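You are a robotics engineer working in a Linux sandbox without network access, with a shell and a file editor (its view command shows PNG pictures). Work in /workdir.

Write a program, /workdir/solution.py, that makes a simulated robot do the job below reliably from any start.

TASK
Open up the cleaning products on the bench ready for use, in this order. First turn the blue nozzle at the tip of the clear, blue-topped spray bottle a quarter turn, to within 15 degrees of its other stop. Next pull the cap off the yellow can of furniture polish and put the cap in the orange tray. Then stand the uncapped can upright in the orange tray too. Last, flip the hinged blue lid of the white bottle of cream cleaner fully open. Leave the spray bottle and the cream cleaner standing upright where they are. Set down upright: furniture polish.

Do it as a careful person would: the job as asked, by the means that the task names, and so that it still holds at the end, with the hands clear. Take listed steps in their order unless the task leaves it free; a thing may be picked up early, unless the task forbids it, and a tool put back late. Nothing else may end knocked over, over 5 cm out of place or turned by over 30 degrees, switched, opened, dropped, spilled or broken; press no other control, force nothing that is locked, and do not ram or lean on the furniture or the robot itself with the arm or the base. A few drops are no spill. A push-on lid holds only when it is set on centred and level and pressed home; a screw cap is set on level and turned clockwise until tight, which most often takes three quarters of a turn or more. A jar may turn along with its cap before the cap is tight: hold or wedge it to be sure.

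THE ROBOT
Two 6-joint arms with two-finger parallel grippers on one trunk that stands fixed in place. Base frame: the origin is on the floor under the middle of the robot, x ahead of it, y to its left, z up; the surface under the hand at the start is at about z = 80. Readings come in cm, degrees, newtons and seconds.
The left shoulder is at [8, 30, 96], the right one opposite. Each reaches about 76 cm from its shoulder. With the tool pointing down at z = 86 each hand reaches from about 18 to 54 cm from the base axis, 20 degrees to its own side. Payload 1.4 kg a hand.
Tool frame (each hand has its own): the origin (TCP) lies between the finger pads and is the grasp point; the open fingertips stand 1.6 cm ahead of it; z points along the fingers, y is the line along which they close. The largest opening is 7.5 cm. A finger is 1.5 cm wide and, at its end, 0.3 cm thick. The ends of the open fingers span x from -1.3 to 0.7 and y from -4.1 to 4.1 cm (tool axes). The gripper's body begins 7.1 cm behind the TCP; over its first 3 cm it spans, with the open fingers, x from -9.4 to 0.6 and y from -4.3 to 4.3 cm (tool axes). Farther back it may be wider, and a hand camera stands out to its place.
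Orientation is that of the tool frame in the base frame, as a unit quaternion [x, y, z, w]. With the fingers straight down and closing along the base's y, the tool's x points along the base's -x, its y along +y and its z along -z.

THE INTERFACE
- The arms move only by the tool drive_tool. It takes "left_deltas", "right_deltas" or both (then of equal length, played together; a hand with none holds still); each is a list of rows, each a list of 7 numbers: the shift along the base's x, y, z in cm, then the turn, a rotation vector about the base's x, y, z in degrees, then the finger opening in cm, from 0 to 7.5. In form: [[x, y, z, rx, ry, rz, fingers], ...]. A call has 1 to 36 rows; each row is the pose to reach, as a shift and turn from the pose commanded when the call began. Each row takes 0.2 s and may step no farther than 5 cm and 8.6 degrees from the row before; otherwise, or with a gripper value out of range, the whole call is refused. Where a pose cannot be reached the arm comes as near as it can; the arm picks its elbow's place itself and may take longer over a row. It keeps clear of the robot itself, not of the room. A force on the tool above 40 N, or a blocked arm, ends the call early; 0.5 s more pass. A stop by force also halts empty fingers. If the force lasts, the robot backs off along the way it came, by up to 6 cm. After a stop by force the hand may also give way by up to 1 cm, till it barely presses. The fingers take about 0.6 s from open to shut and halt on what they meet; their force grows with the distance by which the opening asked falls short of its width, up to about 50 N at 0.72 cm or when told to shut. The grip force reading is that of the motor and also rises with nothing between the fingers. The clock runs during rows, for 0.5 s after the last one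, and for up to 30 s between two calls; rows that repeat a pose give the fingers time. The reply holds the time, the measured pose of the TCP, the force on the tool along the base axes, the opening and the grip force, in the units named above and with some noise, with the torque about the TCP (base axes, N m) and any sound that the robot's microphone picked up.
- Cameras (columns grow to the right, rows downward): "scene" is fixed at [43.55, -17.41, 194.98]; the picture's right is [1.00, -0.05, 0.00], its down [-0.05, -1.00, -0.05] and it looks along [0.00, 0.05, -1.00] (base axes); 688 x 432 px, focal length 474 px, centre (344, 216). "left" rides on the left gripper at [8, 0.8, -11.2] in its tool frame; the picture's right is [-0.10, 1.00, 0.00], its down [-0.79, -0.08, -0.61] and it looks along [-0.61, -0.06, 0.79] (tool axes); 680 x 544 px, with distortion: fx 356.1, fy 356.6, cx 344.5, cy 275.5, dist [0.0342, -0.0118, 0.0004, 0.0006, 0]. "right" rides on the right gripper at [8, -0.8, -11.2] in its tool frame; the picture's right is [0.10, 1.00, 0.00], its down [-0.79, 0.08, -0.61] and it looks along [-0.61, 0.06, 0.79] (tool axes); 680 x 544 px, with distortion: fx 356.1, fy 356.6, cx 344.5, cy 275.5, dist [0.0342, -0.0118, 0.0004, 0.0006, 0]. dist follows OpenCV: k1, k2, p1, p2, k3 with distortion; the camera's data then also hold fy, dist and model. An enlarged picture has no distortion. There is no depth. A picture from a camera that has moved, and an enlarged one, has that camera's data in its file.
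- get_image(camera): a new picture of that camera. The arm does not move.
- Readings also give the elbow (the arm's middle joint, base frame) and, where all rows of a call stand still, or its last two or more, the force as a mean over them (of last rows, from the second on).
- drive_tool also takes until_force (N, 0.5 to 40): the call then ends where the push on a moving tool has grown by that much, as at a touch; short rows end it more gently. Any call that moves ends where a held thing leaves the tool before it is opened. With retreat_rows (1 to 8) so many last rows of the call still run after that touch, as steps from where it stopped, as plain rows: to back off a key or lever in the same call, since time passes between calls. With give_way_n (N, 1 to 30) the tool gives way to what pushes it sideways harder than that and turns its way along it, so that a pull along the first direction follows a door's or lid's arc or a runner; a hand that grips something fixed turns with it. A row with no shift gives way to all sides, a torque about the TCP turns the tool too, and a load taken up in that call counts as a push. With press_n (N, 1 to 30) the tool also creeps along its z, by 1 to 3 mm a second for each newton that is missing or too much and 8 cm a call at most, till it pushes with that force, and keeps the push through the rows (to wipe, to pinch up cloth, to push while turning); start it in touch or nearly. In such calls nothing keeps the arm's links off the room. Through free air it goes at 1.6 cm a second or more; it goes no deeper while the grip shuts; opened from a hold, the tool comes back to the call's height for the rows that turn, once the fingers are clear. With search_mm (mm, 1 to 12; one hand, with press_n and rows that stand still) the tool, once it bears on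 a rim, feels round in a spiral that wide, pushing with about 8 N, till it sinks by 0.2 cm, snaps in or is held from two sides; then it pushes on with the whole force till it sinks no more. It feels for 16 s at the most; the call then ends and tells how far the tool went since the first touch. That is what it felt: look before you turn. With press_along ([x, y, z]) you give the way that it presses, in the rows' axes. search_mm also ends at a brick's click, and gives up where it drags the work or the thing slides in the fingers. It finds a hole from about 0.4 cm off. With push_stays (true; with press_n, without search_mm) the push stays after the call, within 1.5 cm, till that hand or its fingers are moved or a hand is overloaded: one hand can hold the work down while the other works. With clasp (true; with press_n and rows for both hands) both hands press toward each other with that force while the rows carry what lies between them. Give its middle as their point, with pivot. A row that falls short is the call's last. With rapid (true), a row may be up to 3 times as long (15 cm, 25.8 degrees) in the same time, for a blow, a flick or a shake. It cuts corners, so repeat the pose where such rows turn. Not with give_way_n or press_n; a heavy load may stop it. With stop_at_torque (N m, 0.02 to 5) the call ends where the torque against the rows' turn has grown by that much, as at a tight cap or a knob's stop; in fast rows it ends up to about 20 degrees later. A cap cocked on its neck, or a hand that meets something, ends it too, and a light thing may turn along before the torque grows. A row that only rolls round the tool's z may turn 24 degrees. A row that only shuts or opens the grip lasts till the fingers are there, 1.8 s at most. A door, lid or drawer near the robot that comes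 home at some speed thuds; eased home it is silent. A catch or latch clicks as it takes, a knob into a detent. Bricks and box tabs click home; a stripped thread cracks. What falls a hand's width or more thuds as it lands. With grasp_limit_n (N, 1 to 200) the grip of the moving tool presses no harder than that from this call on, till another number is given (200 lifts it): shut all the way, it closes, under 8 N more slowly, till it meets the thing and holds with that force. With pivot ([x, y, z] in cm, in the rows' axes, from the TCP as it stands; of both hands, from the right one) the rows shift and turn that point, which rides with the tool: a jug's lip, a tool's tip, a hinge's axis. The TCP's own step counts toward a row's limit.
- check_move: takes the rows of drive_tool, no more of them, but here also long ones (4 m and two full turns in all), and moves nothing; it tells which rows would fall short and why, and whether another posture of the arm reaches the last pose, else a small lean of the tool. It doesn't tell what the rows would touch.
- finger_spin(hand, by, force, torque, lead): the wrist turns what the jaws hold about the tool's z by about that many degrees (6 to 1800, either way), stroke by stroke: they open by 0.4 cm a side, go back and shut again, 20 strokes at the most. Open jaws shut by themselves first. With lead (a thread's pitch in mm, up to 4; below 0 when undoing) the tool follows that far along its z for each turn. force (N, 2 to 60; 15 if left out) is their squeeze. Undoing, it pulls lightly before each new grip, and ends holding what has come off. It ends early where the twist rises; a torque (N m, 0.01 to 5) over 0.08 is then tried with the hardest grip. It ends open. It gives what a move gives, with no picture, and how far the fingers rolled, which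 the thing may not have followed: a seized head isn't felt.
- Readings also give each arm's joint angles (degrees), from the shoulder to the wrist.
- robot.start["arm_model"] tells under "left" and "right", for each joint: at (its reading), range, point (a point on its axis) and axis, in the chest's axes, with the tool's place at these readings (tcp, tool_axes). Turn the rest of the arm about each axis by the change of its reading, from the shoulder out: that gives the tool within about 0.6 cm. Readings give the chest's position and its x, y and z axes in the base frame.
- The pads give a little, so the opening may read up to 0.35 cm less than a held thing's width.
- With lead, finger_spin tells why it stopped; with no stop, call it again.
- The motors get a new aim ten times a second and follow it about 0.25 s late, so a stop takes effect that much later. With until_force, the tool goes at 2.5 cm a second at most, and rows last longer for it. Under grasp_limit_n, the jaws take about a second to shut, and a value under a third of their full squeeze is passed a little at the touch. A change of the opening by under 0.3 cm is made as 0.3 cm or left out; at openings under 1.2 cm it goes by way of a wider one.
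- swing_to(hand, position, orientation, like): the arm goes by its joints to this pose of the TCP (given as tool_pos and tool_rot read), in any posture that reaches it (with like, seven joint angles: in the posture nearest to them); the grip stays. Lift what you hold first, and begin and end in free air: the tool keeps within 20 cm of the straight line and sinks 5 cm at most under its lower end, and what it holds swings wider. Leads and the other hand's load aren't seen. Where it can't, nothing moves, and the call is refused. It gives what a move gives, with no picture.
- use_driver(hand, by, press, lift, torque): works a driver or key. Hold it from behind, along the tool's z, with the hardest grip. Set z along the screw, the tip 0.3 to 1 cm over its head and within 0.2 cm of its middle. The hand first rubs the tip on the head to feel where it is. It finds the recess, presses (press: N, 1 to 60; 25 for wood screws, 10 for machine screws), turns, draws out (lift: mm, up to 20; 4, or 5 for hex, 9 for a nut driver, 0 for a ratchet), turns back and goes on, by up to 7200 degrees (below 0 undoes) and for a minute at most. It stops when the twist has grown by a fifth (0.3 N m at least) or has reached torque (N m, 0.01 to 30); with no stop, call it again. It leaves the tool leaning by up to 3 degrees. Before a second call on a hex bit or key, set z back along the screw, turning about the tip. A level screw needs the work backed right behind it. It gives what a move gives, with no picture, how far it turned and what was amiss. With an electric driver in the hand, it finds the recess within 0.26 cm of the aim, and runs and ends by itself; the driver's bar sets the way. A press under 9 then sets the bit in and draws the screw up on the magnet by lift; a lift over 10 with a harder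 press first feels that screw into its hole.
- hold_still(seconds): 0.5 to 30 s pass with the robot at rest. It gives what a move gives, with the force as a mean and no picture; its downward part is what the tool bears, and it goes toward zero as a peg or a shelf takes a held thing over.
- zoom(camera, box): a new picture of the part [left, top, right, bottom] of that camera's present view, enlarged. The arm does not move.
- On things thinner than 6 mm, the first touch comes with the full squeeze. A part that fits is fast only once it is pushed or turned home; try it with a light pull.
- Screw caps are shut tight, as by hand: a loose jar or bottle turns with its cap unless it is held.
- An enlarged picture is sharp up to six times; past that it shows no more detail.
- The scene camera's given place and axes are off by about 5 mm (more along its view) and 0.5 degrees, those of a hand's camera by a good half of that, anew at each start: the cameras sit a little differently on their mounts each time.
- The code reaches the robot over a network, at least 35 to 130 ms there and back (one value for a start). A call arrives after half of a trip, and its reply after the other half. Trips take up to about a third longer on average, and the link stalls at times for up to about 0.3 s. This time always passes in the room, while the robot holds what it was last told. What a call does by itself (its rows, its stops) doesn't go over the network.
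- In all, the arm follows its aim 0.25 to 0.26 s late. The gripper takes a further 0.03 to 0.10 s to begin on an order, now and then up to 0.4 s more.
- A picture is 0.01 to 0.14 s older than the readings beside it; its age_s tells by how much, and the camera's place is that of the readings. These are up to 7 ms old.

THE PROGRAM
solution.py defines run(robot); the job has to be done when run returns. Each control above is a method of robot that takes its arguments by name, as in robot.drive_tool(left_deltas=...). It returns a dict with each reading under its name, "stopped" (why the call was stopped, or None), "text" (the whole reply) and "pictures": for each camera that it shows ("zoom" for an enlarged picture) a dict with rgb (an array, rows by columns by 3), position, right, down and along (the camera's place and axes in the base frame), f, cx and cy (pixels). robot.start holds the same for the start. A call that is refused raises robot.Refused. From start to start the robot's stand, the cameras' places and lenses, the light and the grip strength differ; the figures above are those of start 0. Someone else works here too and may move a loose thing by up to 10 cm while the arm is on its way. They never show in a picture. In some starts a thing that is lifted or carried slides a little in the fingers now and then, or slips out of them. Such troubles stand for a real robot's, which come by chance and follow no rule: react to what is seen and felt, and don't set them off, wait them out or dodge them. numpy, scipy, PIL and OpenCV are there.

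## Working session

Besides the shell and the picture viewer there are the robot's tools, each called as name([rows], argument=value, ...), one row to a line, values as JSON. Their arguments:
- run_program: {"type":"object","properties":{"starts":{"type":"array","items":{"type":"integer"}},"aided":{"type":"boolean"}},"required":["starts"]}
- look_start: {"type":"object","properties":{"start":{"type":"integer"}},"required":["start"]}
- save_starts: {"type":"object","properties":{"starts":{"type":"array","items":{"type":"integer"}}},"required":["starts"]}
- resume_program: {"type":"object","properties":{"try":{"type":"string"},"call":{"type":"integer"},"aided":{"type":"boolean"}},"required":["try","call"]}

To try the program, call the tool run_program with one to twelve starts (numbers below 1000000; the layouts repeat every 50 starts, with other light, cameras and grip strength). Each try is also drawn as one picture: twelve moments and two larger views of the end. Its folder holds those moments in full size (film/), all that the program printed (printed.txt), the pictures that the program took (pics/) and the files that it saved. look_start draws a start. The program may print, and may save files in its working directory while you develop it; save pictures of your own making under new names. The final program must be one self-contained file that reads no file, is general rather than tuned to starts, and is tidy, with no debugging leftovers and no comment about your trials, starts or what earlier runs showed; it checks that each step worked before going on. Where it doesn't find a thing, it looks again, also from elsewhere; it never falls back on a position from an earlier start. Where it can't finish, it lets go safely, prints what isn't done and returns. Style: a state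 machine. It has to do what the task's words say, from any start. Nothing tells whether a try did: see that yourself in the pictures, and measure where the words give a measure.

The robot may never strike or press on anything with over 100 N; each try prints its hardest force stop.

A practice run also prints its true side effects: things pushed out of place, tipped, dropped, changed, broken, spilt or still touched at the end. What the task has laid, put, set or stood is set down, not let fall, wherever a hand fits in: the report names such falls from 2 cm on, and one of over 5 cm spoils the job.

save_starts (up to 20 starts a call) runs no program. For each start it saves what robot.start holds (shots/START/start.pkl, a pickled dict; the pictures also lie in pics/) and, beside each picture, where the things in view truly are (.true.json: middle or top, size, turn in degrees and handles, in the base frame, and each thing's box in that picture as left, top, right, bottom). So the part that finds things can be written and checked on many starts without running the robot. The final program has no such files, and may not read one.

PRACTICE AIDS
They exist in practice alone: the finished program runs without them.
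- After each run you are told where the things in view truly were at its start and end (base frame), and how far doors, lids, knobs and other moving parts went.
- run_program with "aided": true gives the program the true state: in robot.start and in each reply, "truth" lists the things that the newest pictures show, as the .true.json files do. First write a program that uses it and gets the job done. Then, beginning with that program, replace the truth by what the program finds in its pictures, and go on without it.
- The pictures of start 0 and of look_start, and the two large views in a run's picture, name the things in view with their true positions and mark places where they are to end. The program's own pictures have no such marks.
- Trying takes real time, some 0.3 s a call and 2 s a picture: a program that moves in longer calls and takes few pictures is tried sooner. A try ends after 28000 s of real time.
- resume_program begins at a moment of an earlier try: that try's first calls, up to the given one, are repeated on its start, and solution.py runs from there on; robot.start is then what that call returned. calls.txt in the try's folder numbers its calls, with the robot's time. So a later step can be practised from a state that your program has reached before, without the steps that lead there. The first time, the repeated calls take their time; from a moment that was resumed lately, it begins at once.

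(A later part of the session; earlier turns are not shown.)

```bash
cd /workdir; cat runs/067_start200201/out.txt | head -60; ls runs/067_start200201; cat src/f_job.py
```

```text
STATE PREPARE
align True [-0.27 -0.13  0.06]
align True [ 0.14 -0.19 -0.18]
STATE SURVEY
   T noz=[65.0, -9.6, 106.4]/0.0 spr=[65.0, -15.0, 90.7]/0 can=[52.0, 1.0, 89.7]/0 cap=[52.0, 1.0, 99.0]/0 flip=[62.0, -39.0, 101.0]/-0.0 cream=[62.0, -39.0, 90.3]/0 tray=[58.0, 20.0, 82.6]/0
  fit0 SPRAY scene q 0.36 [ 58.5  -39.3  106.3   -0.     0.   314.31   0.  ]
  fit1 SPRAY scene q 0.98 [ 70.   -16.17 106.22  -0.    -0.    -0.37   0.  ]
  fit2 CAPPED_CAN scene q 0.72 [51.41 -0.22 98.9  -0.28  0.17 -0.    0.  ]
  fit3 FLIP_TOP scene q 0.86 [ 61.67 -40.19 100.71  -0.02   0.01  -0.11   0.  ]
  fit4 TRAY scene q 0.99 [57.68 18.85 84.24 -0.1   0.03 -0.06  0.  ]
STATE NOZZLE
   T
Could not turn the spray bottle's nozzle: there is no place to watch the nozzle from.
STATE RECOVER
   T
STATE SURVEY
   T
  fit5 SPRAY scene q 0.65 [ 70.08 -16.23 106.07  -0.    -0.    -0.96  -0.  ]
  fit6 CAPPED_CAN scene q 0.73 [51.44 -0.21 98.85 -0.3   0.18 -0.    0.  ]
  fit7 FLIP_TOP scene q 0.86 [ 61.67 -40.19 100.71  -0.02   0.01  -0.04   0.  ]
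  fit8 TRAY scene q 0.99 [57.66 18.84 84.28 -0.12  0.04 -0.05  0.  ]
STATE NOZZLE
   T
Could not turn the spray bottle's nozzle: there is no place to watch the nozzle from.
STATE RECOVER
   T
STATE SURVEY
   T
  fit9 SPRAY scene q 0.65 [ 70.07 -16.29 106.09  -0.    -0.    -1.61  -0.  ]
  fit10 CAPPED_CAN scene q 0.74 [51.44 -0.21 98.85 -0.3   0.19 -0.    0.  ]
  fit11 FLIP_TOP scene q 0.86 [ 61.67 -40.19 100.71  -0.02   0.01  -0.06   0.  ]
  fit12 TRAY scene q 0.98 [57.66 18.84 84.28 -0.12  0.04 -0.06  0.  ]
STATE NOZZLE
   T
Could not turn the spray bottle's nozzle: there is no place to watch the nozzle from.
STATE RECOVER
   T
STATE SURVEY
   T
  fit13 SPRAY scene q 0.65 [ 70.09 -16.27 106.05  -0.    -0.    -1.41  -0.  ]
  fit14 CAPPED_CAN scene q 0.73 [51.43 -0.21 98.86 -0.29  0.18 -0.    0.  ]
  fit15 FLIP_TOP scene q 0.86 [ 61.67 -40.19 100.71  -0.02   0.01  -0.21   0.  ]
  fit16 TRAY scene q 0.98 [57.66 18.84 84.28 -0.12  0.04 -0.05  0.  ]
STATE NOZZLE
   T
Could not turn the spray bottle's nozzle: there is no place to watch the nozzle from.
STATE RECOVER
   T
STATE SURVEY
   T
  fit17 SPRAY scene q 0.65 [ 70.08 -16.26 106.07  -0.    -0.    -1.32  -0.  ]
  fit18 CAPPED_CAN scene q 0.72 [51.43 -0.21 98.87 -0.29  0.18 -0.    0.  ]
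  fit19 FLIP_TOP scene q 0.86 [ 61.67 -40.19 100.71  -0.02   0.01  -0.51   0.  ]
  fit20 TRAY scene q 0.98 [57.66 18.84 84.28 -0.12  0.04 -0.05  0.  ]
STATE NOZZLE
   T
Could not turn the spray bottle's nozzle: there is no place to watch the nozzle from.
STATE RECOVER
   T
STATE SURVEY
calls.txt
film
film.png
fit00.jpg
fit01.jpg
fit02.jpg
fit03.jpg
fit04.jpg
fit05.jpg
fit06.jpg
fit07.jpg
fit08.jpg
fit09.jpg
fit10.jpg
fit11.jpg
fit12.jpg
fit13.jpg
fit14.jpg
fit15.jpg
fit16.jpg
fit17.jpg
fit18.jpg
fit19.jpg
fit20.jpg
fit21.jpg
fit22.jpg
fit23.jpg
fit24.jpg
fits.pkl
out.txt
pics
printed.txt
solution.py

# ---------------------------------------------------------------- the work on each thing

class Nozzle:
    """Turns the spray bottle's nozzle with the right hand, while the left camera watches it."""
    AIM, GOOD, ENOUGH = 89.0, 84.0, 80.5
    OPENING = 3.0      # wider open, the lower finger would touch the trigger

    def __init__(self, bench):
        self.bench, self.spray = bench, bench.spray
        self.arm, self.watcher = bench.rig.right, bench.rig.left
        self.angle = 0.0

    def done(self):
        return self.angle > self.ENOUGH

    def pose(self, pitch, skew, back=0.5, out=0.0):
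        """The hand across the nozzle, so far back along the fingers and so far out beyond the tip."""
        axes = turn([0, 0, self.spray.state[5] - 90]) @ turn([0, pitch, 0]) @ tool(skew, 0, -90)
        return self.spray.place + (0.45 + out) * self.spray.axes[:, 0] - back * axes[:, 2], axes

    def watch(self):
        """Bring the left camera in front of the nozzle."""
        spray, obstacles = self.spray, self.bench.obstacles(self.watcher)

        def pose(aside, distance, pan):
            heading = spray.state[5] + aside
            axes = tool(heading + 180 + pan, 25)
            return spray.place + turn([0, 0, heading]) @ [distance, 0, 1] - axes @ [8, 0, -11.2], axes

        options = [(-abs(aside - 12) / 15 - abs(pan) / 30, pose(aside, distance, pan))
                   for aside, distance, pan in itertools.product(range(-18, 43, 10), (30, 26, 34), (0, 15, -15, 25))]
        choice = choose(options, lambda option: self.bench.rate(self.watcher, [option], obstacles, WIDE_OPEN), 4)
        if choice is None:
            raise Trouble('there is no place to watch the nozzle from')
        self.bench.travel(self.watcher, self.watcher.solve(*choice)[0])

    def read(self):
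        """Measure how far the nozzle has turned; its square shows that to within a quarter turn."""
        spray = self.spray
        self.bench.sight(self.watcher, spray)
        view = self.watcher.look(spray.place[None], 1.5)
        guesses = [np.r_[spray.state[:6], angle] for angle in range(0, 90, 15)]
        fits = [NOZZLE_ALONE.refine(view, guess, guess, [0.2, 0.2, 0.2, 0.1, 0.1, 0.5, 20]) for guess in guesses]
        angles, qualities = np.array([(state[6], quality) for state, quality, _ in fits]).T
        if qualities.max() < NOZZLE_ALONE.enough:
            raise Trouble('the nozzle is not to be made out')
        seen = np.angle(np.exp(qualities / 0.03 + 4j * np.radians(angles)).sum(), deg=True) / 4
        self.angle += (seen - self.angle + 20) % 90 - 20
        spray.state[6] = self.angle

    def plan(self):
        """The hand's skew and its first and last pitch for the next stroke.

        The jaws hold well on the nozzle's flats and on its corners; in between they slip back toward the flats.
        """
        obstacles = self.bench.obstacles(self.arm, but=[self.spray])
        pitches, options = np.arange(-18, 55, 4), []
        rest = self.AIM - self.angle if self.angle > self.AIM - 52 else 44
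        for skew in (15, 22, 8):
            runs = [[self.pose(pitch, skew, *offset) for offset in ((0.5, 0), (1.5, 2), (8, 2))] for pitch in pitches]
            rates = [self.bench.rate(self.arm, poses, obstacles, self.OPENING) for poses in runs]
            for low, high in itertools.combinations(range(len(pitches)), 2):
                first, worst = pitches[high], min(rates[low:high + 1])
                slip = np.interp((self.angle + first) % 90, (0, 15, 30, 38), (0, 15, 15, 0))
                stroke = min(rest + slip, first - pitches[low])
                merit = (stroke - slip) / 4 + min(worst, 3)
                cost = slip / 5 + abs(skew - 15) / 20 + abs(first - stroke / 2 - 18) / 40
                if worst > 1.2:
                    options.append((merit - cost, skew, first, first - stroke))
        if not options:
            raise Trouble('there is no room to grip the nozzle')
        return max(options)[1:]

    def stroke(self):
        bench, arm, spray = self.bench, self.arm, self.spray
        skew, first, last = self.plan()
        arm.grip(self.OPENING, rows=1)
        bench.travel(arm, arm.solve(*self.pose((first + last) / 2, skew, 11, 1))[0])
        bench.sight(arm, spray)
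        skew, first, last = self.plan()
        for back in (8, 3.8):
            arm.settle(*self.pose(first, skew, back), within=0.3)
            bench.resight(arm, spray)
        arm.settle(*self.pose(first, skew), step=1)
        if not 0.9 < arm.grip(0, grasp_limit_n=40) < 1.9:
            raise Trouble('the fingers missed the nozzle')
        for part in np.array_split(np.linspace(first, last, 16)[1:], 3):
            arm.follow([self.pose(pitch, skew) for pitch in part])
        arm.grip(self.OPENING, rows=5)
        aside, axes = self.pose(last, skew, 0.5, 2.6)
        arm.nudge(np.cross(axes[:, 2], np.cross(aside - arm.pose()[0], axes[:, 2])), rows=3)
        arm.line(*self.pose(max(last, 14), skew, 9, 2), step=1)
        spray.put(np.r_[spray.state[:6], self.angle + first - last], doubt=1.5)

    def turn(self):
        self.watch()
        self.read()
        for _ in range(5):
            if self.angle > self.GOOD:
                break
            self.stroke()
            self.read()
        if not self.done():
            raise Trouble('the nozzle does not turn')


class Polish:
    """Uncaps the can with both hands, and carries the cap and the can to the tray."""
    BODY, TOP = -7.8, 1.0      # where the can and its cap are gripped, from the cap's middle
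    ROCKING = 0.25             # the torque that works the cap loose, in N m
    HANDY = (46, 0)            # where the two hands work best together
    HOVER = 7.2                # how high a load is carried over the tray's floor

    def __init__(self, bench):
        self.bench, self.rig = bench, bench.rig
        self.can, self.cap = bench.can, bench.cap

    def pose(self, thing, grasp, back):
        """The hand so far back from a grasp, which is a height above the thing's origin and the tool's axes.

        Both lean along with the can, but not with the cap, which the jaws set right.
        """
        frame = thing.axes if thing is self.can else np.eye(3)
        axes = frame @ grasp[1]
        return thing.place + grasp[0] * frame[:, 2] - back * axes[:, 2], axes

    def rate(self, arm, thing, grasp, obstacles):
        return self.bench.rate(arm, [self.pose(thing, grasp, back) for back in (0, 5, 10, 13)], obstacles, WIDE_OPEN)

    def approach(self, arm, thing, grasp):
        arm.grip(WIDE_OPEN, rows=1)
        position, axes = self.pose(thing, grasp, 13)
        self.bench.travel(arm, arm.solve(position + 3 * UP * (position[2] < BENCH + 15), axes)[0])
        self.bench.sight(arm, thing)

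    def take(self, arm, thing, grasp, force):
        """Come up to a thing, looking again on the way, and grip it."""
        for back in (9, 5):
            arm.settle(*self.pose(thing, grasp, back), within=0.3)
            self.bench.resight(arm, thing)
        arm.settle(*self.pose(thing, grasp, 0.2), within=0.2, step=1)
        arm.grip(0, grasp_limit_n=force)
        if not arm.grips():
            raise Trouble(f'the fingers missed the {thing.name}')
        arm.note_hold(thing)

    def plan_pull(self):
        """Grasps for a level hand on the can's body and a steep one on its cap that leave both room."""
        left, right = self.rig.arms
        obstacles, options = self.bench.obstacles(right, but=[self.can, self.cap, left]), []
        for arm, usual, pitch, height, rise in ((right, 55, 3, self.BODY, 0), (left, -55, 45, self.TOP, 9)):
            options.append([])
            for swing in range(-70, 61, 10):
                grasp = height, tool(usual + swing, pitch)
                rate = min(self.rate(arm, self.can, grasp, obstacles),
                           1.5 + arm.solve(*self.pose(self.can, (height + rise, grasp[1]), 0))[1] / 8)
                if rate > 0.8:
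                    postures = [arm.solve(*self.pose(self.can, grasp, back))[0] for back in (0, 5)]
                    spheres = np.vstack([arm.spheres(joints, 6.5) for joints in postures])
                    options[-1].append((min(rate, 4) / 4 - abs(swing) / 120, spheres, grasp))
        pairs = [(hold[0] + pull[0] + min(room, 2.5), hold[2], pull[2])
                 for hold, pull in itertools.product(*options) if (room := gap(hold[1], pull[1])) > 1]
        if not pairs:
            raise Cramped('there is no room for both hands at the can')
        return max(pairs, key=lambda pair: pair[0])[1:]

    def uncap(self):
        (puller, holder), can = self.rig.arms, self.can
        top = self.cap if self.bench.loose else can
        hold, pull = self.plan_pull()
        self.approach(puller, top, pull)
        self.approach(holder, can, hold)
        self.take(holder, can, hold, 200)
        can.put(can.state, doubt=0.6)
        self.bench.sight(puller, top)
        self.take(puller, top, pull, 40)
        position, axes = puller.pose()
        top_joints, body_joints, lift, press = puller.motors(), holder.motors(), puller.flex(UP), holder.flex(-UP)
        rock = puller.flex(np.zeros(3), self.ROCKING * np.cross(axes[:, 1], UP))
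        apart = position[2] - holder.pose()[0][2]
        for force in range(4, 16):
            self.rig.drive({puller: [top_joints + lift * force + rock * (-1) ** force] * 2,
                            holder: [body_joints + press * min(force - 1, 6)] * 2})
            if puller.pose()[0][2] - holder.pose()[0][2] > apart + 1.5:
                break
        else:
            raise Trouble('the cap does not come off')
        if not puller.grips():
            raise Trouble('the fingers slipped off the cap')
        if top is can:
            self.bench.part_can()
        puller.held, holder.held, can.anchor = self.cap, can, None
        puller.line(position + 6 * UP, axes)
        holder.exert(-0.5 * UP, 3)

    def pick_up(self, thing, spots, liking):
        """The arm that holds the can or the cap; if none does, one takes it that can bring it to these spots."""
        for arm in self.rig.arms:
            if arm.held is thing:
                return arm
        if thing is self.can:
            grasps = [(self.BODY, tool(yaw, 3)) for yaw in range(0, 360, 10)]
        else:
            grasps = [(0.5, tool(yaw, pitch)) for yaw in range(0, 360, 10) for pitch in (45, 60, 75, 88)]
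        obstacles, options = {arm: self.bench.obstacles(arm, but=[thing]) for arm in self.rig.arms if not arm.held}, []
        for arm, grasp in itertools.product(obstacles, grasps):
            position, axes = self.pose(thing, grasp, 0)
            askew = abs(axes[:, 1] @ thing.axes[:, 2]) + abs(axes[2, 1])
            if askew < 0.35 and axes[2, 2] < 0:
                hold = axes.T @ (thing.place - position), axes.T @ thing.axes
                merit = min(self.rate(arm, thing, grasp, obstacles[arm]), 3) - 3 * askew
                options.append((merit, arm, grasp, hold, axes))
        tried = set()
        for merit, arm, grasp, hold, axes in sorted(options, key=lambda option: -option[0]):
            kind = arm, *hold[1][:, 2].round(1)
            if merit > 0.2 and kind not in tried and self.plan_landing(arm, thing, hold, axes, spots, liking):
                self.approach(arm, thing, grasp)
                self.take(arm, thing, grasp, 200 if thing is self.can else 40)
                arm.held, thing.anchor = thing, None
                return arm
            tried.add(kind)
        if thing is self.can and self.bench.in_tray(self.cap) and any(option[0] > 0.2 for option in options):
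            raise Crowded('there is no room for the can beside its cap')
        hindered = self.can not in self.bench.resting() or np.linalg.norm((self.can.place - thing.place)[:2]) < 16
        raise (Cramped if thing is self.cap and hindered else Trouble)(f'no hand can take the {thing.name} there')

    def landing(self, thing, hold, axes, spot, heading, lift=0.0, back=0.0):
        """The hand's pose for resting its load on a spot: the can upright, the cap on an end or on its side."""
        axis = axes @ hold[1][:, 2]
        on_side = thing is self.cap and abs(axis[2]) < 0.7
        wanted = axis * [1, 1, 0] if on_side else UP if thing is self.can else UP * axis[2]
        axes = turn(tilt(axis, wanted)) @ axes
        axes = turn([0, 0, heading - bearing(axes[:, 2] - axes[:, 0])]) @ axes
        origin = spot + ((CAN_RADIUS if on_side else thing.height) + lift) * UP
        return origin - axes @ hold[0] - back * axes[:, 2], axes

    def tray_spots(self, thing):
        """Spots of the tray's floor and how well each is liked; the cap leaves room for the can, best near it."""
        spots = self.bench.tray_spots()
        distances = np.linalg.norm(spots[:, :2] - self.can.place[:2], axis=1)
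        if thing is self.can:
            return spots, -0.1 * distances
        left_over = np.minimum(spots[:, 3], cdist(spots[:, :2], spots[:, :2]) - CAN_RADIUS).max(1) - CAN_RADIUS
        return spots, 0.15 * distances + 4 * np.minimum(left_over, 1.5)

    def plan_landing(self, arm, thing, hold, axes, spots, liking):
        """The best of these spots and the hand's heading there."""
        obstacles = self.bench.obstacles(arm, but=[thing])
        others = np.vstack([other.spheres() for other in self.bench.resting(but=[thing])])
        rooms = np.minimum(spots[:, 3], (cdist(spots[:, :2], others[:, :2]) - others[:, 3]).min(1)) - CAN_RADIUS
        bonuses = np.where(rooms > 0.6, np.minimum(rooms, 1.5) * 2 + liking, -np.inf)
        present = bearing(axes[:, 2] - axes[:, 0])
        headings = [heading for heading in present + np.arange(-210, 211, 15) if abs(heading) < 110]
        options = [(bonuses[k] - abs(heading - present) / 100, (spots[k, :3], heading))
                   for k in np.argsort(-bonuses)[:40] if rooms[k] > 0.6 for heading in headings]

        def rate(option):
            poses = [self.landing(thing, hold, axes, *option, lift, back)
                     for lift, back in ((0, 0), (self.HOVER, 0), (0.5, 4), (1, 9))]
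            return self.bench.rate(arm, poses, obstacles, WIDE_OPEN) + 0.5

        return choose(options, rate, 2.5)

    def sinkage(self, arm):
        """How far the can is below its supposed place, by where its yellow ends."""
        can, drops = self.can, np.arange(-1, 8, 0.1)
        view = arm.look(can.shape.points(can.state), 2)
        facing = bearing((view.origin - can.place) @ can.axes)
        edge = WALL_RIM if self.bench.loose else CAP_RIM
        rim = turn([[0, 0, facing + aside] for aside in range(-50, 51, 4)]) @ edge
        yellow = view.sample('yellow', (rim - drops[:, None, None] * UP) @ can.axes.T + can.place)
        return drops[np.argmax(yellow.mean(1) > 0.4)]

    def check_hold(self, arm):
        """Make sure that the load is still there, and see how it sits in the fingers by now."""
        thing = arm.held
        if not arm.grips():
            raise Trouble(f'the {thing.name} has slipped from the fingers')
        thing.state = arm.carried()
        if thing is self.can and (sinkage := self.sinkage(arm)) > 0.5:
            thing.state[:3] -= sinkage * thing.axes[:, 2]
        with contextlib.suppress(Trouble):
            self.bench.sight(arm, thing, 1.0, 1.5)
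        arm.note_hold(thing)

    def precarious(self, arm):
        """Whether the can has slid down so far that it is held near its top."""
        return arm.held is self.can and -arm.hold[0] @ arm.hold[1][:, 2] > self.BODY + 2

    def clearance(self, arm):
        """How high the load is above the bench."""
        thing = arm.held
        thing.state = arm.carried()
        return thing.shape.points(thing.state)[:, 2].min() - BENCH - 0.6 * (thing is self.can and thing.stands)

    def hoist(self, arm):
        """Lift the load high enough to pass over the tray's rim, and see that it has come along."""
        position, axes = arm.pose()
        rise = self.HOVER - self.clearance(arm)
        if rise > self.HOVER - 1:
            arm.exert(0.9 * arm.held.weight * UP, 3)
        if rise > 1:
            arm.settle(position + (rise + 0.4) * UP, axes, within=0.8, step=1)
            self.check_hold(arm)

    def set_down(self, arm, spots, liking):
        """Bring the load over the best of these spots, lower it until it comes to rest, and let go."""
        thing = arm.held
        choice = self.plan_landing(arm, thing, arm.hold, arm.pose()[1], spots, liking)
        if choice is None:
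            raise BadHold(f'the {arm.side} hand has no room to set the {thing.name} down')

        def pose(lift):
            return self.landing(thing, arm.hold, arm.pose()[1], *choice, lift)

        def height():
            return arm.pose()[0][2] - pose(0)[0][2]

        if np.linalg.norm(arm.pose()[0] - pose(height())[0]) > 1.5:
            self.hoist(arm)
            self.bench.travel(arm, arm.solve(*pose(self.HOVER), arm.joints())[0], wanted=1.5)
            arm.settle(*pose(self.HOVER), within=0.4, step=1)
            self.check_hold(arm)
        if height() > 2:
            arm.settle(*pose(1.5), within=0.4, step=1)
            self.check_hold(arm)
        arm.line(*pose(min(height(), 1.0)), step=1)
        stalls = 0
        for _ in range(12):
            before = height()
            arm.line(*pose(before - 0.6), step=0.3)
            stalls = stalls + 1 if before - height() < 0.2 else 0
            if stalls == 2:
                break
        if stalls < 2 or height() > 1.6:
            raise Trouble(f'the {thing.name} does not come to rest on its spot')
        self.release(arm)

    def release(self, arm):
        arm.exert(-0.5 * UP, 3)
        arm.held.state = arm.carried()
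        self.withdraw(arm)

    @staticmethod
    def withdraw(arm):
        arm.held = None
        arm.grip(WIDE_OPEN, rows=5)
        position, axes = arm.pose()
        arm.line(position - 9 * axes[:, 2] + UP, step=1)

    def write_off(self, arm):
        """Draw a hand clear of a load that has slipped from it, and that may stand right below."""
        thing = arm.held
        thing.state, thing.lost = thing.stances[0][0] + np.r_[arm.carried()[:2], np.zeros(5)], True
        self.withdraw(arm)

    def carry(self, thing, spots, liking):
        """Move the can or the cap to the best of these spots, and see that it stays as it was set."""
        arm = self.pick_up(thing, spots, liking)
        self.check_hold(arm)
        if not self.precarious(arm):
            self.hoist(arm)
        if self.precarious(arm):
            raise BadHold('the can has slid down in the fingers')
        self.set_down(arm, spots, liking)
        self.bench.sight(arm, thing, 1.0, 1.5)

    def stow(self, thing):
        self.carry(thing, *self.tray_spots(thing))

    def make_room(self):
        """Stand the can away from its cap if that lies loose, and where both hands reach it well."""
        spots = self.bench.bench_spots()
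        liking = -0.2 * np.linalg.norm(spots[:, :2] - self.HANDY, axis=1)
        if not self.bench.capped():
            liking += np.minimum(np.linalg.norm(spots[:, :2] - self.cap.place[:2], axis=1), 18)
        self.carry(self.can, spots, liking)

    def put_back(self, arm):
        """Rid a hand of its load on the nearest free spot, which is right below it if possible."""
        self.check_hold(arm)
        if self.clearance(arm) < 0.5:
            return self.release(arm)
        spots, below = np.vstack([self.bench.tray_spots(), self.bench.bench_spots()]), arm.held.place[:2]
        distances = np.linalg.norm(spots[:, :2] - below, axis=1)
        if distances.min() < 2:
            spots[distances.argmin(), :2] = below
        self.set_down(arm, spots, -np.linalg.norm(spots[:, :2] - below, axis=1))


class Lid:
    """Prises the cream cleaner's lid out of its catch, then pushes it over to its stop with the fingertips."""
    AJAR, GOOD, ENOUGH = 16.0, 149.7, 145.0
    ANGLES = (0, 12, 25, 50, 75, 100, 125, 150)

    def __init__(self, bench):
        self.bench, self.cream, self.arm = bench, bench.cream, bench.rig.right
        self.angles = None      # those worth trying, once the lid has been touched

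    def done(self):
        return self.cream.state is not None and self.cream.state[6] > self.ENOUGH

    def across(self, skew, pitch, back=0.0, angle=0.0):
        """The hand slantwise across lip and hinge, or so far back from there, with the lid at this angle."""
        frame, swing = turn([0, 0, self.cream.state[5]]), turn([0, angle, 0])
        axes = frame @ swing @ tool(-skew, pitch)
        return self.cream.place + frame @ (LID_HINGE + swing @ (LID_GRIP - LID_HINGE)) - back * axes[:, 2], axes

    def facing(self, x, z, pitch):
        """The hand with its shut fingertips at this point of the lid's plane of swing."""
        axes = tool(self.cream.state[5], pitch, -90)
        return self.cream.place + turn([0, 0, self.cream.state[5]]) @ [x, 0, z] - 1.6 * axes[:, 2], axes

    def inside(self, angle, back=0.0):
        """The hand with its fingertips in the lid as it stands at this angle."""
        x, _, z = LID_HINGE + turn([0, angle, 0]) @ [-np.interp(angle, (10, 60), (3.6, 2.6)), 0, -0.5]
        return self.facing(x - back, z, np.interp(angle, (30, 80), (0, 30)))

    def plan(self):
        """The hand's skew and pitch for prising, and how far it can take the lid."""
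        obstacles = self.bench.obstacles(self.arm, but=[self.cream])

        def rate(option):
            skew, pitch, end = option
            poses = [self.across(0.7 * skew, pitch, 11)]
            poses += [self.across(skew, pitch, back, angle) for back, angle in ((5, 0), (0, 0), (0, end), (5, end))]
            return self.bench.rate(self.arm, poses, obstacles, WIDE_OPEN)

        options = [(abs(skew) / 5 + end / 8, (skew, pitch, end))
                   for skew, pitch, end in itertools.product((55, 50, 45, 40, -50, -45, -40), (6, 12, 0), (32, 24))]
        choice = choose(options, rate, 4)
        if choice is None:
            raise Trouble('there is no room to grip the lid')
        return choice

    def prise(self):
        """Roll the lid about its hinge in a grip; a pull on the lip alone would lift the bottle."""
        bench, arm, cream = self.bench, self.arm, self.cream
        skew, pitch, end = self.plan()
        arm.grip(WIDE_OPEN, rows=1)
        bench.travel(arm, arm.solve(*self.across(0.7 * skew, pitch, 11))[0])
        bench.sight(arm, cream, angles=self.angles)
        skew, pitch, end = self.plan()
        for share, back in ((0.85, 8), (1, 5)):
            arm.settle(*self.across(share * skew, pitch, back), within=0.3)
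            bench.resight(arm, cream, self.angles)
        start = max(cream.state[6], 0)
        if start > self.AJAR:
            return
        arm.settle(*self.across(skew, pitch, 0, start), step=1)
        self.angles = self.ANGLES
        if not 3.6 < arm.grip(0, grasp_limit_n=25) < 4.9:
            raise Trouble('the fingers missed the lid')
        arm.follow([self.across(skew, pitch, 0, angle) for angle in np.linspace(start, end, 17)[1:]])
        arm.grip(WIDE_OPEN, rows=5)
        arm.line(*self.across(skew, pitch, 5, end), step=1)
        cream.put(np.r_[cream.state[:6], end], doubt=0.6)

    def look(self):
        """Measure the lid's angle from in front."""
        self.arm.settle(*self.facing(-6, 3.5, 10), within=0.4)
        self.bench.sight(self.arm, self.cream, 1.0, 1.2, self.ANGLES)
        return self.cream.state[6]

    def push(self, start, end):
        arm = self.arm
        arm.settle(*self.inside(start, back=3), within=0.25)
        self.bench.resight(arm, self.cream, [self.cream.state[6]])
        arm.settle(*self.inside(start, back=1.5), step=0.7)
        arm.line(*self.inside(start), step=0.5)
        arm.follow([self.inside(angle) for angle in np.arange(start + 5, end + 1, 5)])
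        arm.follow([self.inside(angle) for angle in np.arange(end - 8, 95, -8)])
        arm.line(*self.inside(95, back=4), step=1)

    def flip(self):
        bench, arm = self.bench, self.arm
        if self.cream.state[6] < self.AJAR:
            self.prise()
        bench.travel(arm, arm.solve(*self.facing(-13, 1, 16))[0])
        arm.grip(0.0)
        bench.sight(arm, self.cream, angles=self.ANGLES)
        angle = self.look()
        for end in (167, 173, 179):
            if not self.AJAR < angle < self.GOOD:
                break
            self.push(min(0.8 * angle, 70), end)
            angle = self.look()
        if not self.done():
            raise Trouble(f'the lid stands at {angle:.0f} degrees')
```

```bash
cd /workdir; cat src/g_main.py; cat src/a_geo.py
```

```text
# ---------------------------------------------------------------- the state machine

class State(enum.Enum):
    PREPARE = 'clear the view'
    SURVEY = 'look the bench over'
    NOZZLE = "turn the spray bottle's nozzle"
    UNCAP = 'pull the cap off the can'
    STOW_CAP = 'put the cap in the tray'
    STOW_CAN = 'stand the can upright in the tray'
    LID = "flip the cream cleaner's lid open"
    MAKE_ROOM = 'move the can out of the way'
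    UNLOAD = 'empty the hands'
    RECOVER = 'let go and draw back'
    GIVE_UP = 'leave off safely'
    END = 'end'


class Job:
    """Each state has a method that returns the next state.

    Every step is followed by SURVEY, which checks what is done and picks the first step that is not.
    Trouble in any state leads to its remedy, which is RECOVER unless another is listed.
    """
    CARRYING = State.STOW_CAP, State.STOW_CAN
    REMEDIES = {Cramped: State.MAKE_ROOM, Crowded: State.STOW_CAP, BadHold: State.UNLOAD}
    TRIES = {State.NOZZLE: 5, State.UNCAP: 6, State.STOW_CAP: 8, State.STOW_CAN: 10, State.LID: 6,
             State.MAKE_ROOM: 3, State.UNLOAD: 8, State.RECOVER: 25}

    def __init__(self, robot):
        self.rig = Rig(robot)
        self.bench = Bench(self.rig)
        self.nozzle, self.polish, self.lid = Nozzle(self.bench), Polish(self.bench), Lid(self.bench)
        self.visits = collections.Counter()
        self.snags = Trouble, robot.Refused, np.linalg.LinAlgError, QhullError, cv2.error

    def undone(self):
        """The steps that are left, in their order, each with the things that it needs."""
        bench = self.bench
        steps = [(State.NOZZLE, self.nozzle.done(), [bench.spray]),
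                 (State.UNCAP, not bench.capped(), [bench.can, bench.tray]),
                 (State.STOW_CAP, bench.in_tray(bench.cap), [bench.cap, bench.tray]),
                 (State.STOW_CAN, bench.in_tray(bench.can) and bench.can.stands, [bench.can, bench.tray]),
                 (State.LID, self.lid.done(), [bench.cream])]
        return {state: things for state, done, things in steps if not done}

    def prepare(self):
        for arm, side in zip(self.rig.arms, (1, -1)):
            arm.line(np.array([28.0, 33 * side, 102]), tool(0, 65), 3)
            self.bench.park(arm)
            arm.align_camera()
        return State.SURVEY

    def survey(self):
        bench, loads = self.bench, [arm.held for arm in self.rig.arms if arm.held]
        self.clear()
        unseen = bench.scan([thing for thing in bench.things if thing not in loads])
        if not loads:
            bench.seek([thing for thing in unseen if thing.lost or thing not in bench.loose])
        state, needed = next(iter(self.undone().items()), (State.END, []))
        lost = [thing for thing in needed if thing.lost and thing not in loads]
        if loads and (lost or state not in self.CARRYING or self.visits[state] == self.TRIES[state] - 2):
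            return State.UNLOAD
        for thing in lost:
            print(f'The {thing.name} is not to be found.')
        return State.GIVE_UP if lost else state

    def turn_nozzle(self):
        self.nozzle.turn()
        return State.SURVEY

    def uncap(self):
        self.polish.uncap()
        return State.SURVEY

    def stow_cap(self):
        self.polish.stow(self.bench.cap)
        return State.SURVEY

    def stow_can(self):
        self.polish.stow(self.bench.can)
        return State.SURVEY

    def flip_lid(self):
        self.lid.flip()
        return State.SURVEY

    def make_room(self):
        self.polish.make_room()
        return State.SURVEY

    def recover(self):
        for arm in self.rig.arms:
            if arm.held and not arm.grips():
                self.polish.write_off(arm)
            elif not arm.held:
                self.let_go(arm)
        return State.SURVEY

    def unload(self):
        for arm in self.rig.arms:
            if arm.held:
                self.polish.put_back(arm)
                self.bench.park(arm)
        return State.SURVEY

    def give_up(self):
        for action in (self.recover, self.unload, self.recover, self.unload, self.clear):
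            with contextlib.suppress(*self.snags):
                action()
        for arm in self.rig.arms:
            if arm.held:
                print(f'The {arm.side} hand found no safe place for the {arm.held.name}.')
        return State.END

    def clear(self):
        """Park the empty hands."""
        for arm in self.rig.arms:
            if not arm.held:
                self.bench.park(arm)

    def let_go(self, arm):
        """Stop pushing, free the fingers and back them away from whatever they are near."""
        if gap(arm.spheres(arm.joints()), self.bench.obstacles(arm)) > 3:
            return
        arm.exert(np.zeros(3), 3)
        width = arm.reading('gripper_width')
        if arm.opening == 0 and width > 0.5:
            arm.grip(min(width + 2, WIDE_OPEN), rows=5)
        position, axes = arm.pose()
        with contextlib.suppress(Trouble):
            arm.line(position - 8 * axes[:, 2] + 0.5 * UP, step=1)

    def run(self):
        actions = {State.PREPARE: self.prepare, State.SURVEY: self.survey, State.NOZZLE: self.turn_nozzle,
                   State.UNCAP: self.uncap, State.STOW_CAP: self.stow_cap, State.STOW_CAN: self.stow_can,
                   State.LID: self.flip_lid, State.MAKE_ROOM: self.make_room, State.UNLOAD: self.unload,
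                   State.RECOVER: self.recover, State.GIVE_UP: self.give_up}
        state = State.PREPARE
        while state is not State.END:
            if self.visits[state] == self.TRIES.get(state):
                state = State.GIVE_UP
            self.visits[state] += 1
            try:
                state = actions[state]()
            except self.snags as trouble:
                print(f'Could not {state.value}: {trouble}.')
                state = self.REMEDIES.get(type(trouble), State.RECOVER)
        for state in self.undone():
            print(f'Not done: {state.value}.')


def run(robot):
    Job(robot).run()
"""Open a spray bottle's nozzle, a can of polish and a cream cleaner's flip lid.

Things are found in the scene camera and measured again with the camera of the hand that
works on them, by fitting their outlines. Each measurement also calibrates that arm's joints.
Lengths are in cm, angles in degrees and forces in newtons, all in the base frame.
"""
import collections
import contextlib
import enum
import itertools

import cv2
import numpy as np
from scipy.linalg import block_diag
from scipy.ndimage import distance_transform_edt
from scipy.optimize import least_squares
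from scipy.spatial import ConvexHull, QhullError
from scipy.spatial.distance import cdist
from scipy.spatial.transform import Rotation

BENCH = 80.0
UP = np.array([0.0, 0.0, 1.0])


class Trouble(Exception):
    """A step did not go as planned."""


class Cramped(Trouble):
    """The hands have no room for a step while the can stands where it does."""


class Crowded(Trouble):
    """The can has no room in the tray while the cap lies where it does."""


class BadHold(Trouble):
    """A load has to be set down and taken anew."""


# ---------------------------------------------------------------- geometry

def turn(vector):
    """Rotation matrix of a rotation vector."""
    return Rotation.from_rotvec(np.array(vector, float), degrees=True).as_matrix()


def turn_of(matrix):
    """Rotation vector of a rotation matrix."""
    return Rotation.from_matrix(matrix).as_rotvec(degrees=True)


def unit(vector):
    return np.asarray(vector, float) / np.linalg.norm(vector)


def bearing(vector):
    return np.degrees(np.arctan2(vector[1], vector[0]))


def tilt(start, end):
    """Rotation vector of the least turn from one direction to another."""
    across = np.cross(start, end)
    size = np.linalg.norm(across)
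    return across / max(size, 1e-9) * np.degrees(np.arctan2(size, np.dot(start, end)))


def tool(yaw, pitch, roll=0.0):
    """Tool axes for fingers that point toward yaw and pitch below level; at roll 0 the jaws are level."""
    return turn([0, 0, yaw]) @ turn([0, 90 + pitch, 0]) @ turn([0, 0, roll])


def ring(radius, z, count=48):
    angles = np.arange(count) * 2 * np.pi / count
    return np.c_[radius * np.cos(angles), radius * np.sin(angles), np.full(count, z)]


def lathe(*profile):
    return np.vstack([ring(radius, z) for radius, z in profile])


def block(xs, ys, zs):
    return np.array(list(itertools.product(xs, ys, zs)), float)


def slab(profile, half_width):
    return np.array([[x, y, z] for x, z in profile for y in (-half_width, half_width)], float)


def rounded(half_x, half_y, corner, z):
    """Outline of a level rectangle with round corners."""
    arc = ring(corner, z, 16) @ turn([0, 0, 11.25]).T
    return arc + np.sign(arc) * [half_x - corner, half_y - corner, 0]


def beads(*knots):
    """Overlapping spheres (x, y, z, radius) along a chain of such spheres."""
    knots = np.array(knots, float)
    runs = [np.linspace(a, b, 2 + int(np.linalg.norm((b - a)[:3]) / max(0.6, 0.4 * (a[3] + b[3]))))
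            for a, b in zip(knots, knots[1:])]
    return np.vstack(runs or [knots])


def moved(spheres, position, axes):
    return np.c_[spheres[:, :3] @ axes.T + position, spheres[:, 3]]


def gap(first, second):
    """Least distance between two sets of spheres."""
    return (cdist(first[:, :3], second[:, :3]) - first[:, 3:] - second[:, 3]).min()


def choose(options, rate, plenty):
    """Of (bonus, option) pairs, the option with the best sum of bonus and rate; None if no rate is over 1."""
    top, choice = -np.inf, None
    for bonus, option in sorted(options, key=lambda pair: -pair[0]):
        if bonus + plenty <= top:
            break
        value = min(plenty, rate(option))
        if value > 1 and bonus + value > top:
            top, choice = bonus + value, option
    return choice


class Chain:
    """Kinematics of one arm."""
    BENT_ELBOW = 22.0

    def __init__(self, model, chest):
        self.used = [i for i, axis in enumerate(model['axis']) if np.linalg.norm(axis) > 0.5]
        self.at = np.array(model['at'])[self.used]
        self.low, self.high = np.array(model['range'])[self.used].T
        self.low[2] = self.BENT_ELBOW
        self.points = np.array(model['point'])[self.used] + chest
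        self.axes = np.array([unit(model['axis'][i]) for i in self.used])
        self.tcp = np.array(model['tcp']) + chest
        self.tool_axes = Rotation.from_matrix(np.array(model['tool_axes']).T).as_matrix()

    def links(self, joints):
        """Tool position, tool axes, and a point on and the direction of each joint's axis."""
        axes, shift, points, directions = np.eye(3), np.zeros(3), [], []
        for point, axis, step in zip(self.points, self.axes, turn(self.axes * (joints - self.at)[:, None])):
            points.append(axes @ point + shift)
            directions.append(axes @ axis)
            shift = shift + axes @ (point - step @ point)
            axes = axes @ step
        return axes @ self.tcp + shift, axes @ self.tool_axes, np.array(points), np.array(directions)

    def pose(self, joints):
        return self.links(joints)[:2]

    def jacobian(self, joints, point=None):
        """Shift of a point that rides with the tool, and the tool's turn, per degree of each joint."""
        tcp, _, points, directions = self.links(joints)
        return np.vstack([np.radians(np.cross(directions, (tcp if point is None else point) - points)).T, directions.T])

    def solve(self, position, axes, joints):
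        """Joint angles for a pose, from a first guess, and by how much they miss it."""
        weights = np.array([1, 1, 1, 0.35, 0.35, 0.35])
        for _ in range(30):
            now, now_axes = self.pose(joints)
            error = np.r_[position - now, turn_of(axes @ now_axes.T)] * weights
            if np.linalg.norm(error) < 0.005:
                break
            slope = self.jacobian(joints) * weights[:, None]
            step = np.linalg.solve(slope.T @ slope + 1.5e-4 * np.eye(6), slope.T @ error)
            joints = np.clip(joints + step * min(1, 25 / np.abs(step).max()), self.low - 8, self.high + 8)
        return joints, np.linalg.norm(error)

    def margin(self, joints):
        return min((joints - self.low).min(), (self.high - joints).min())
```

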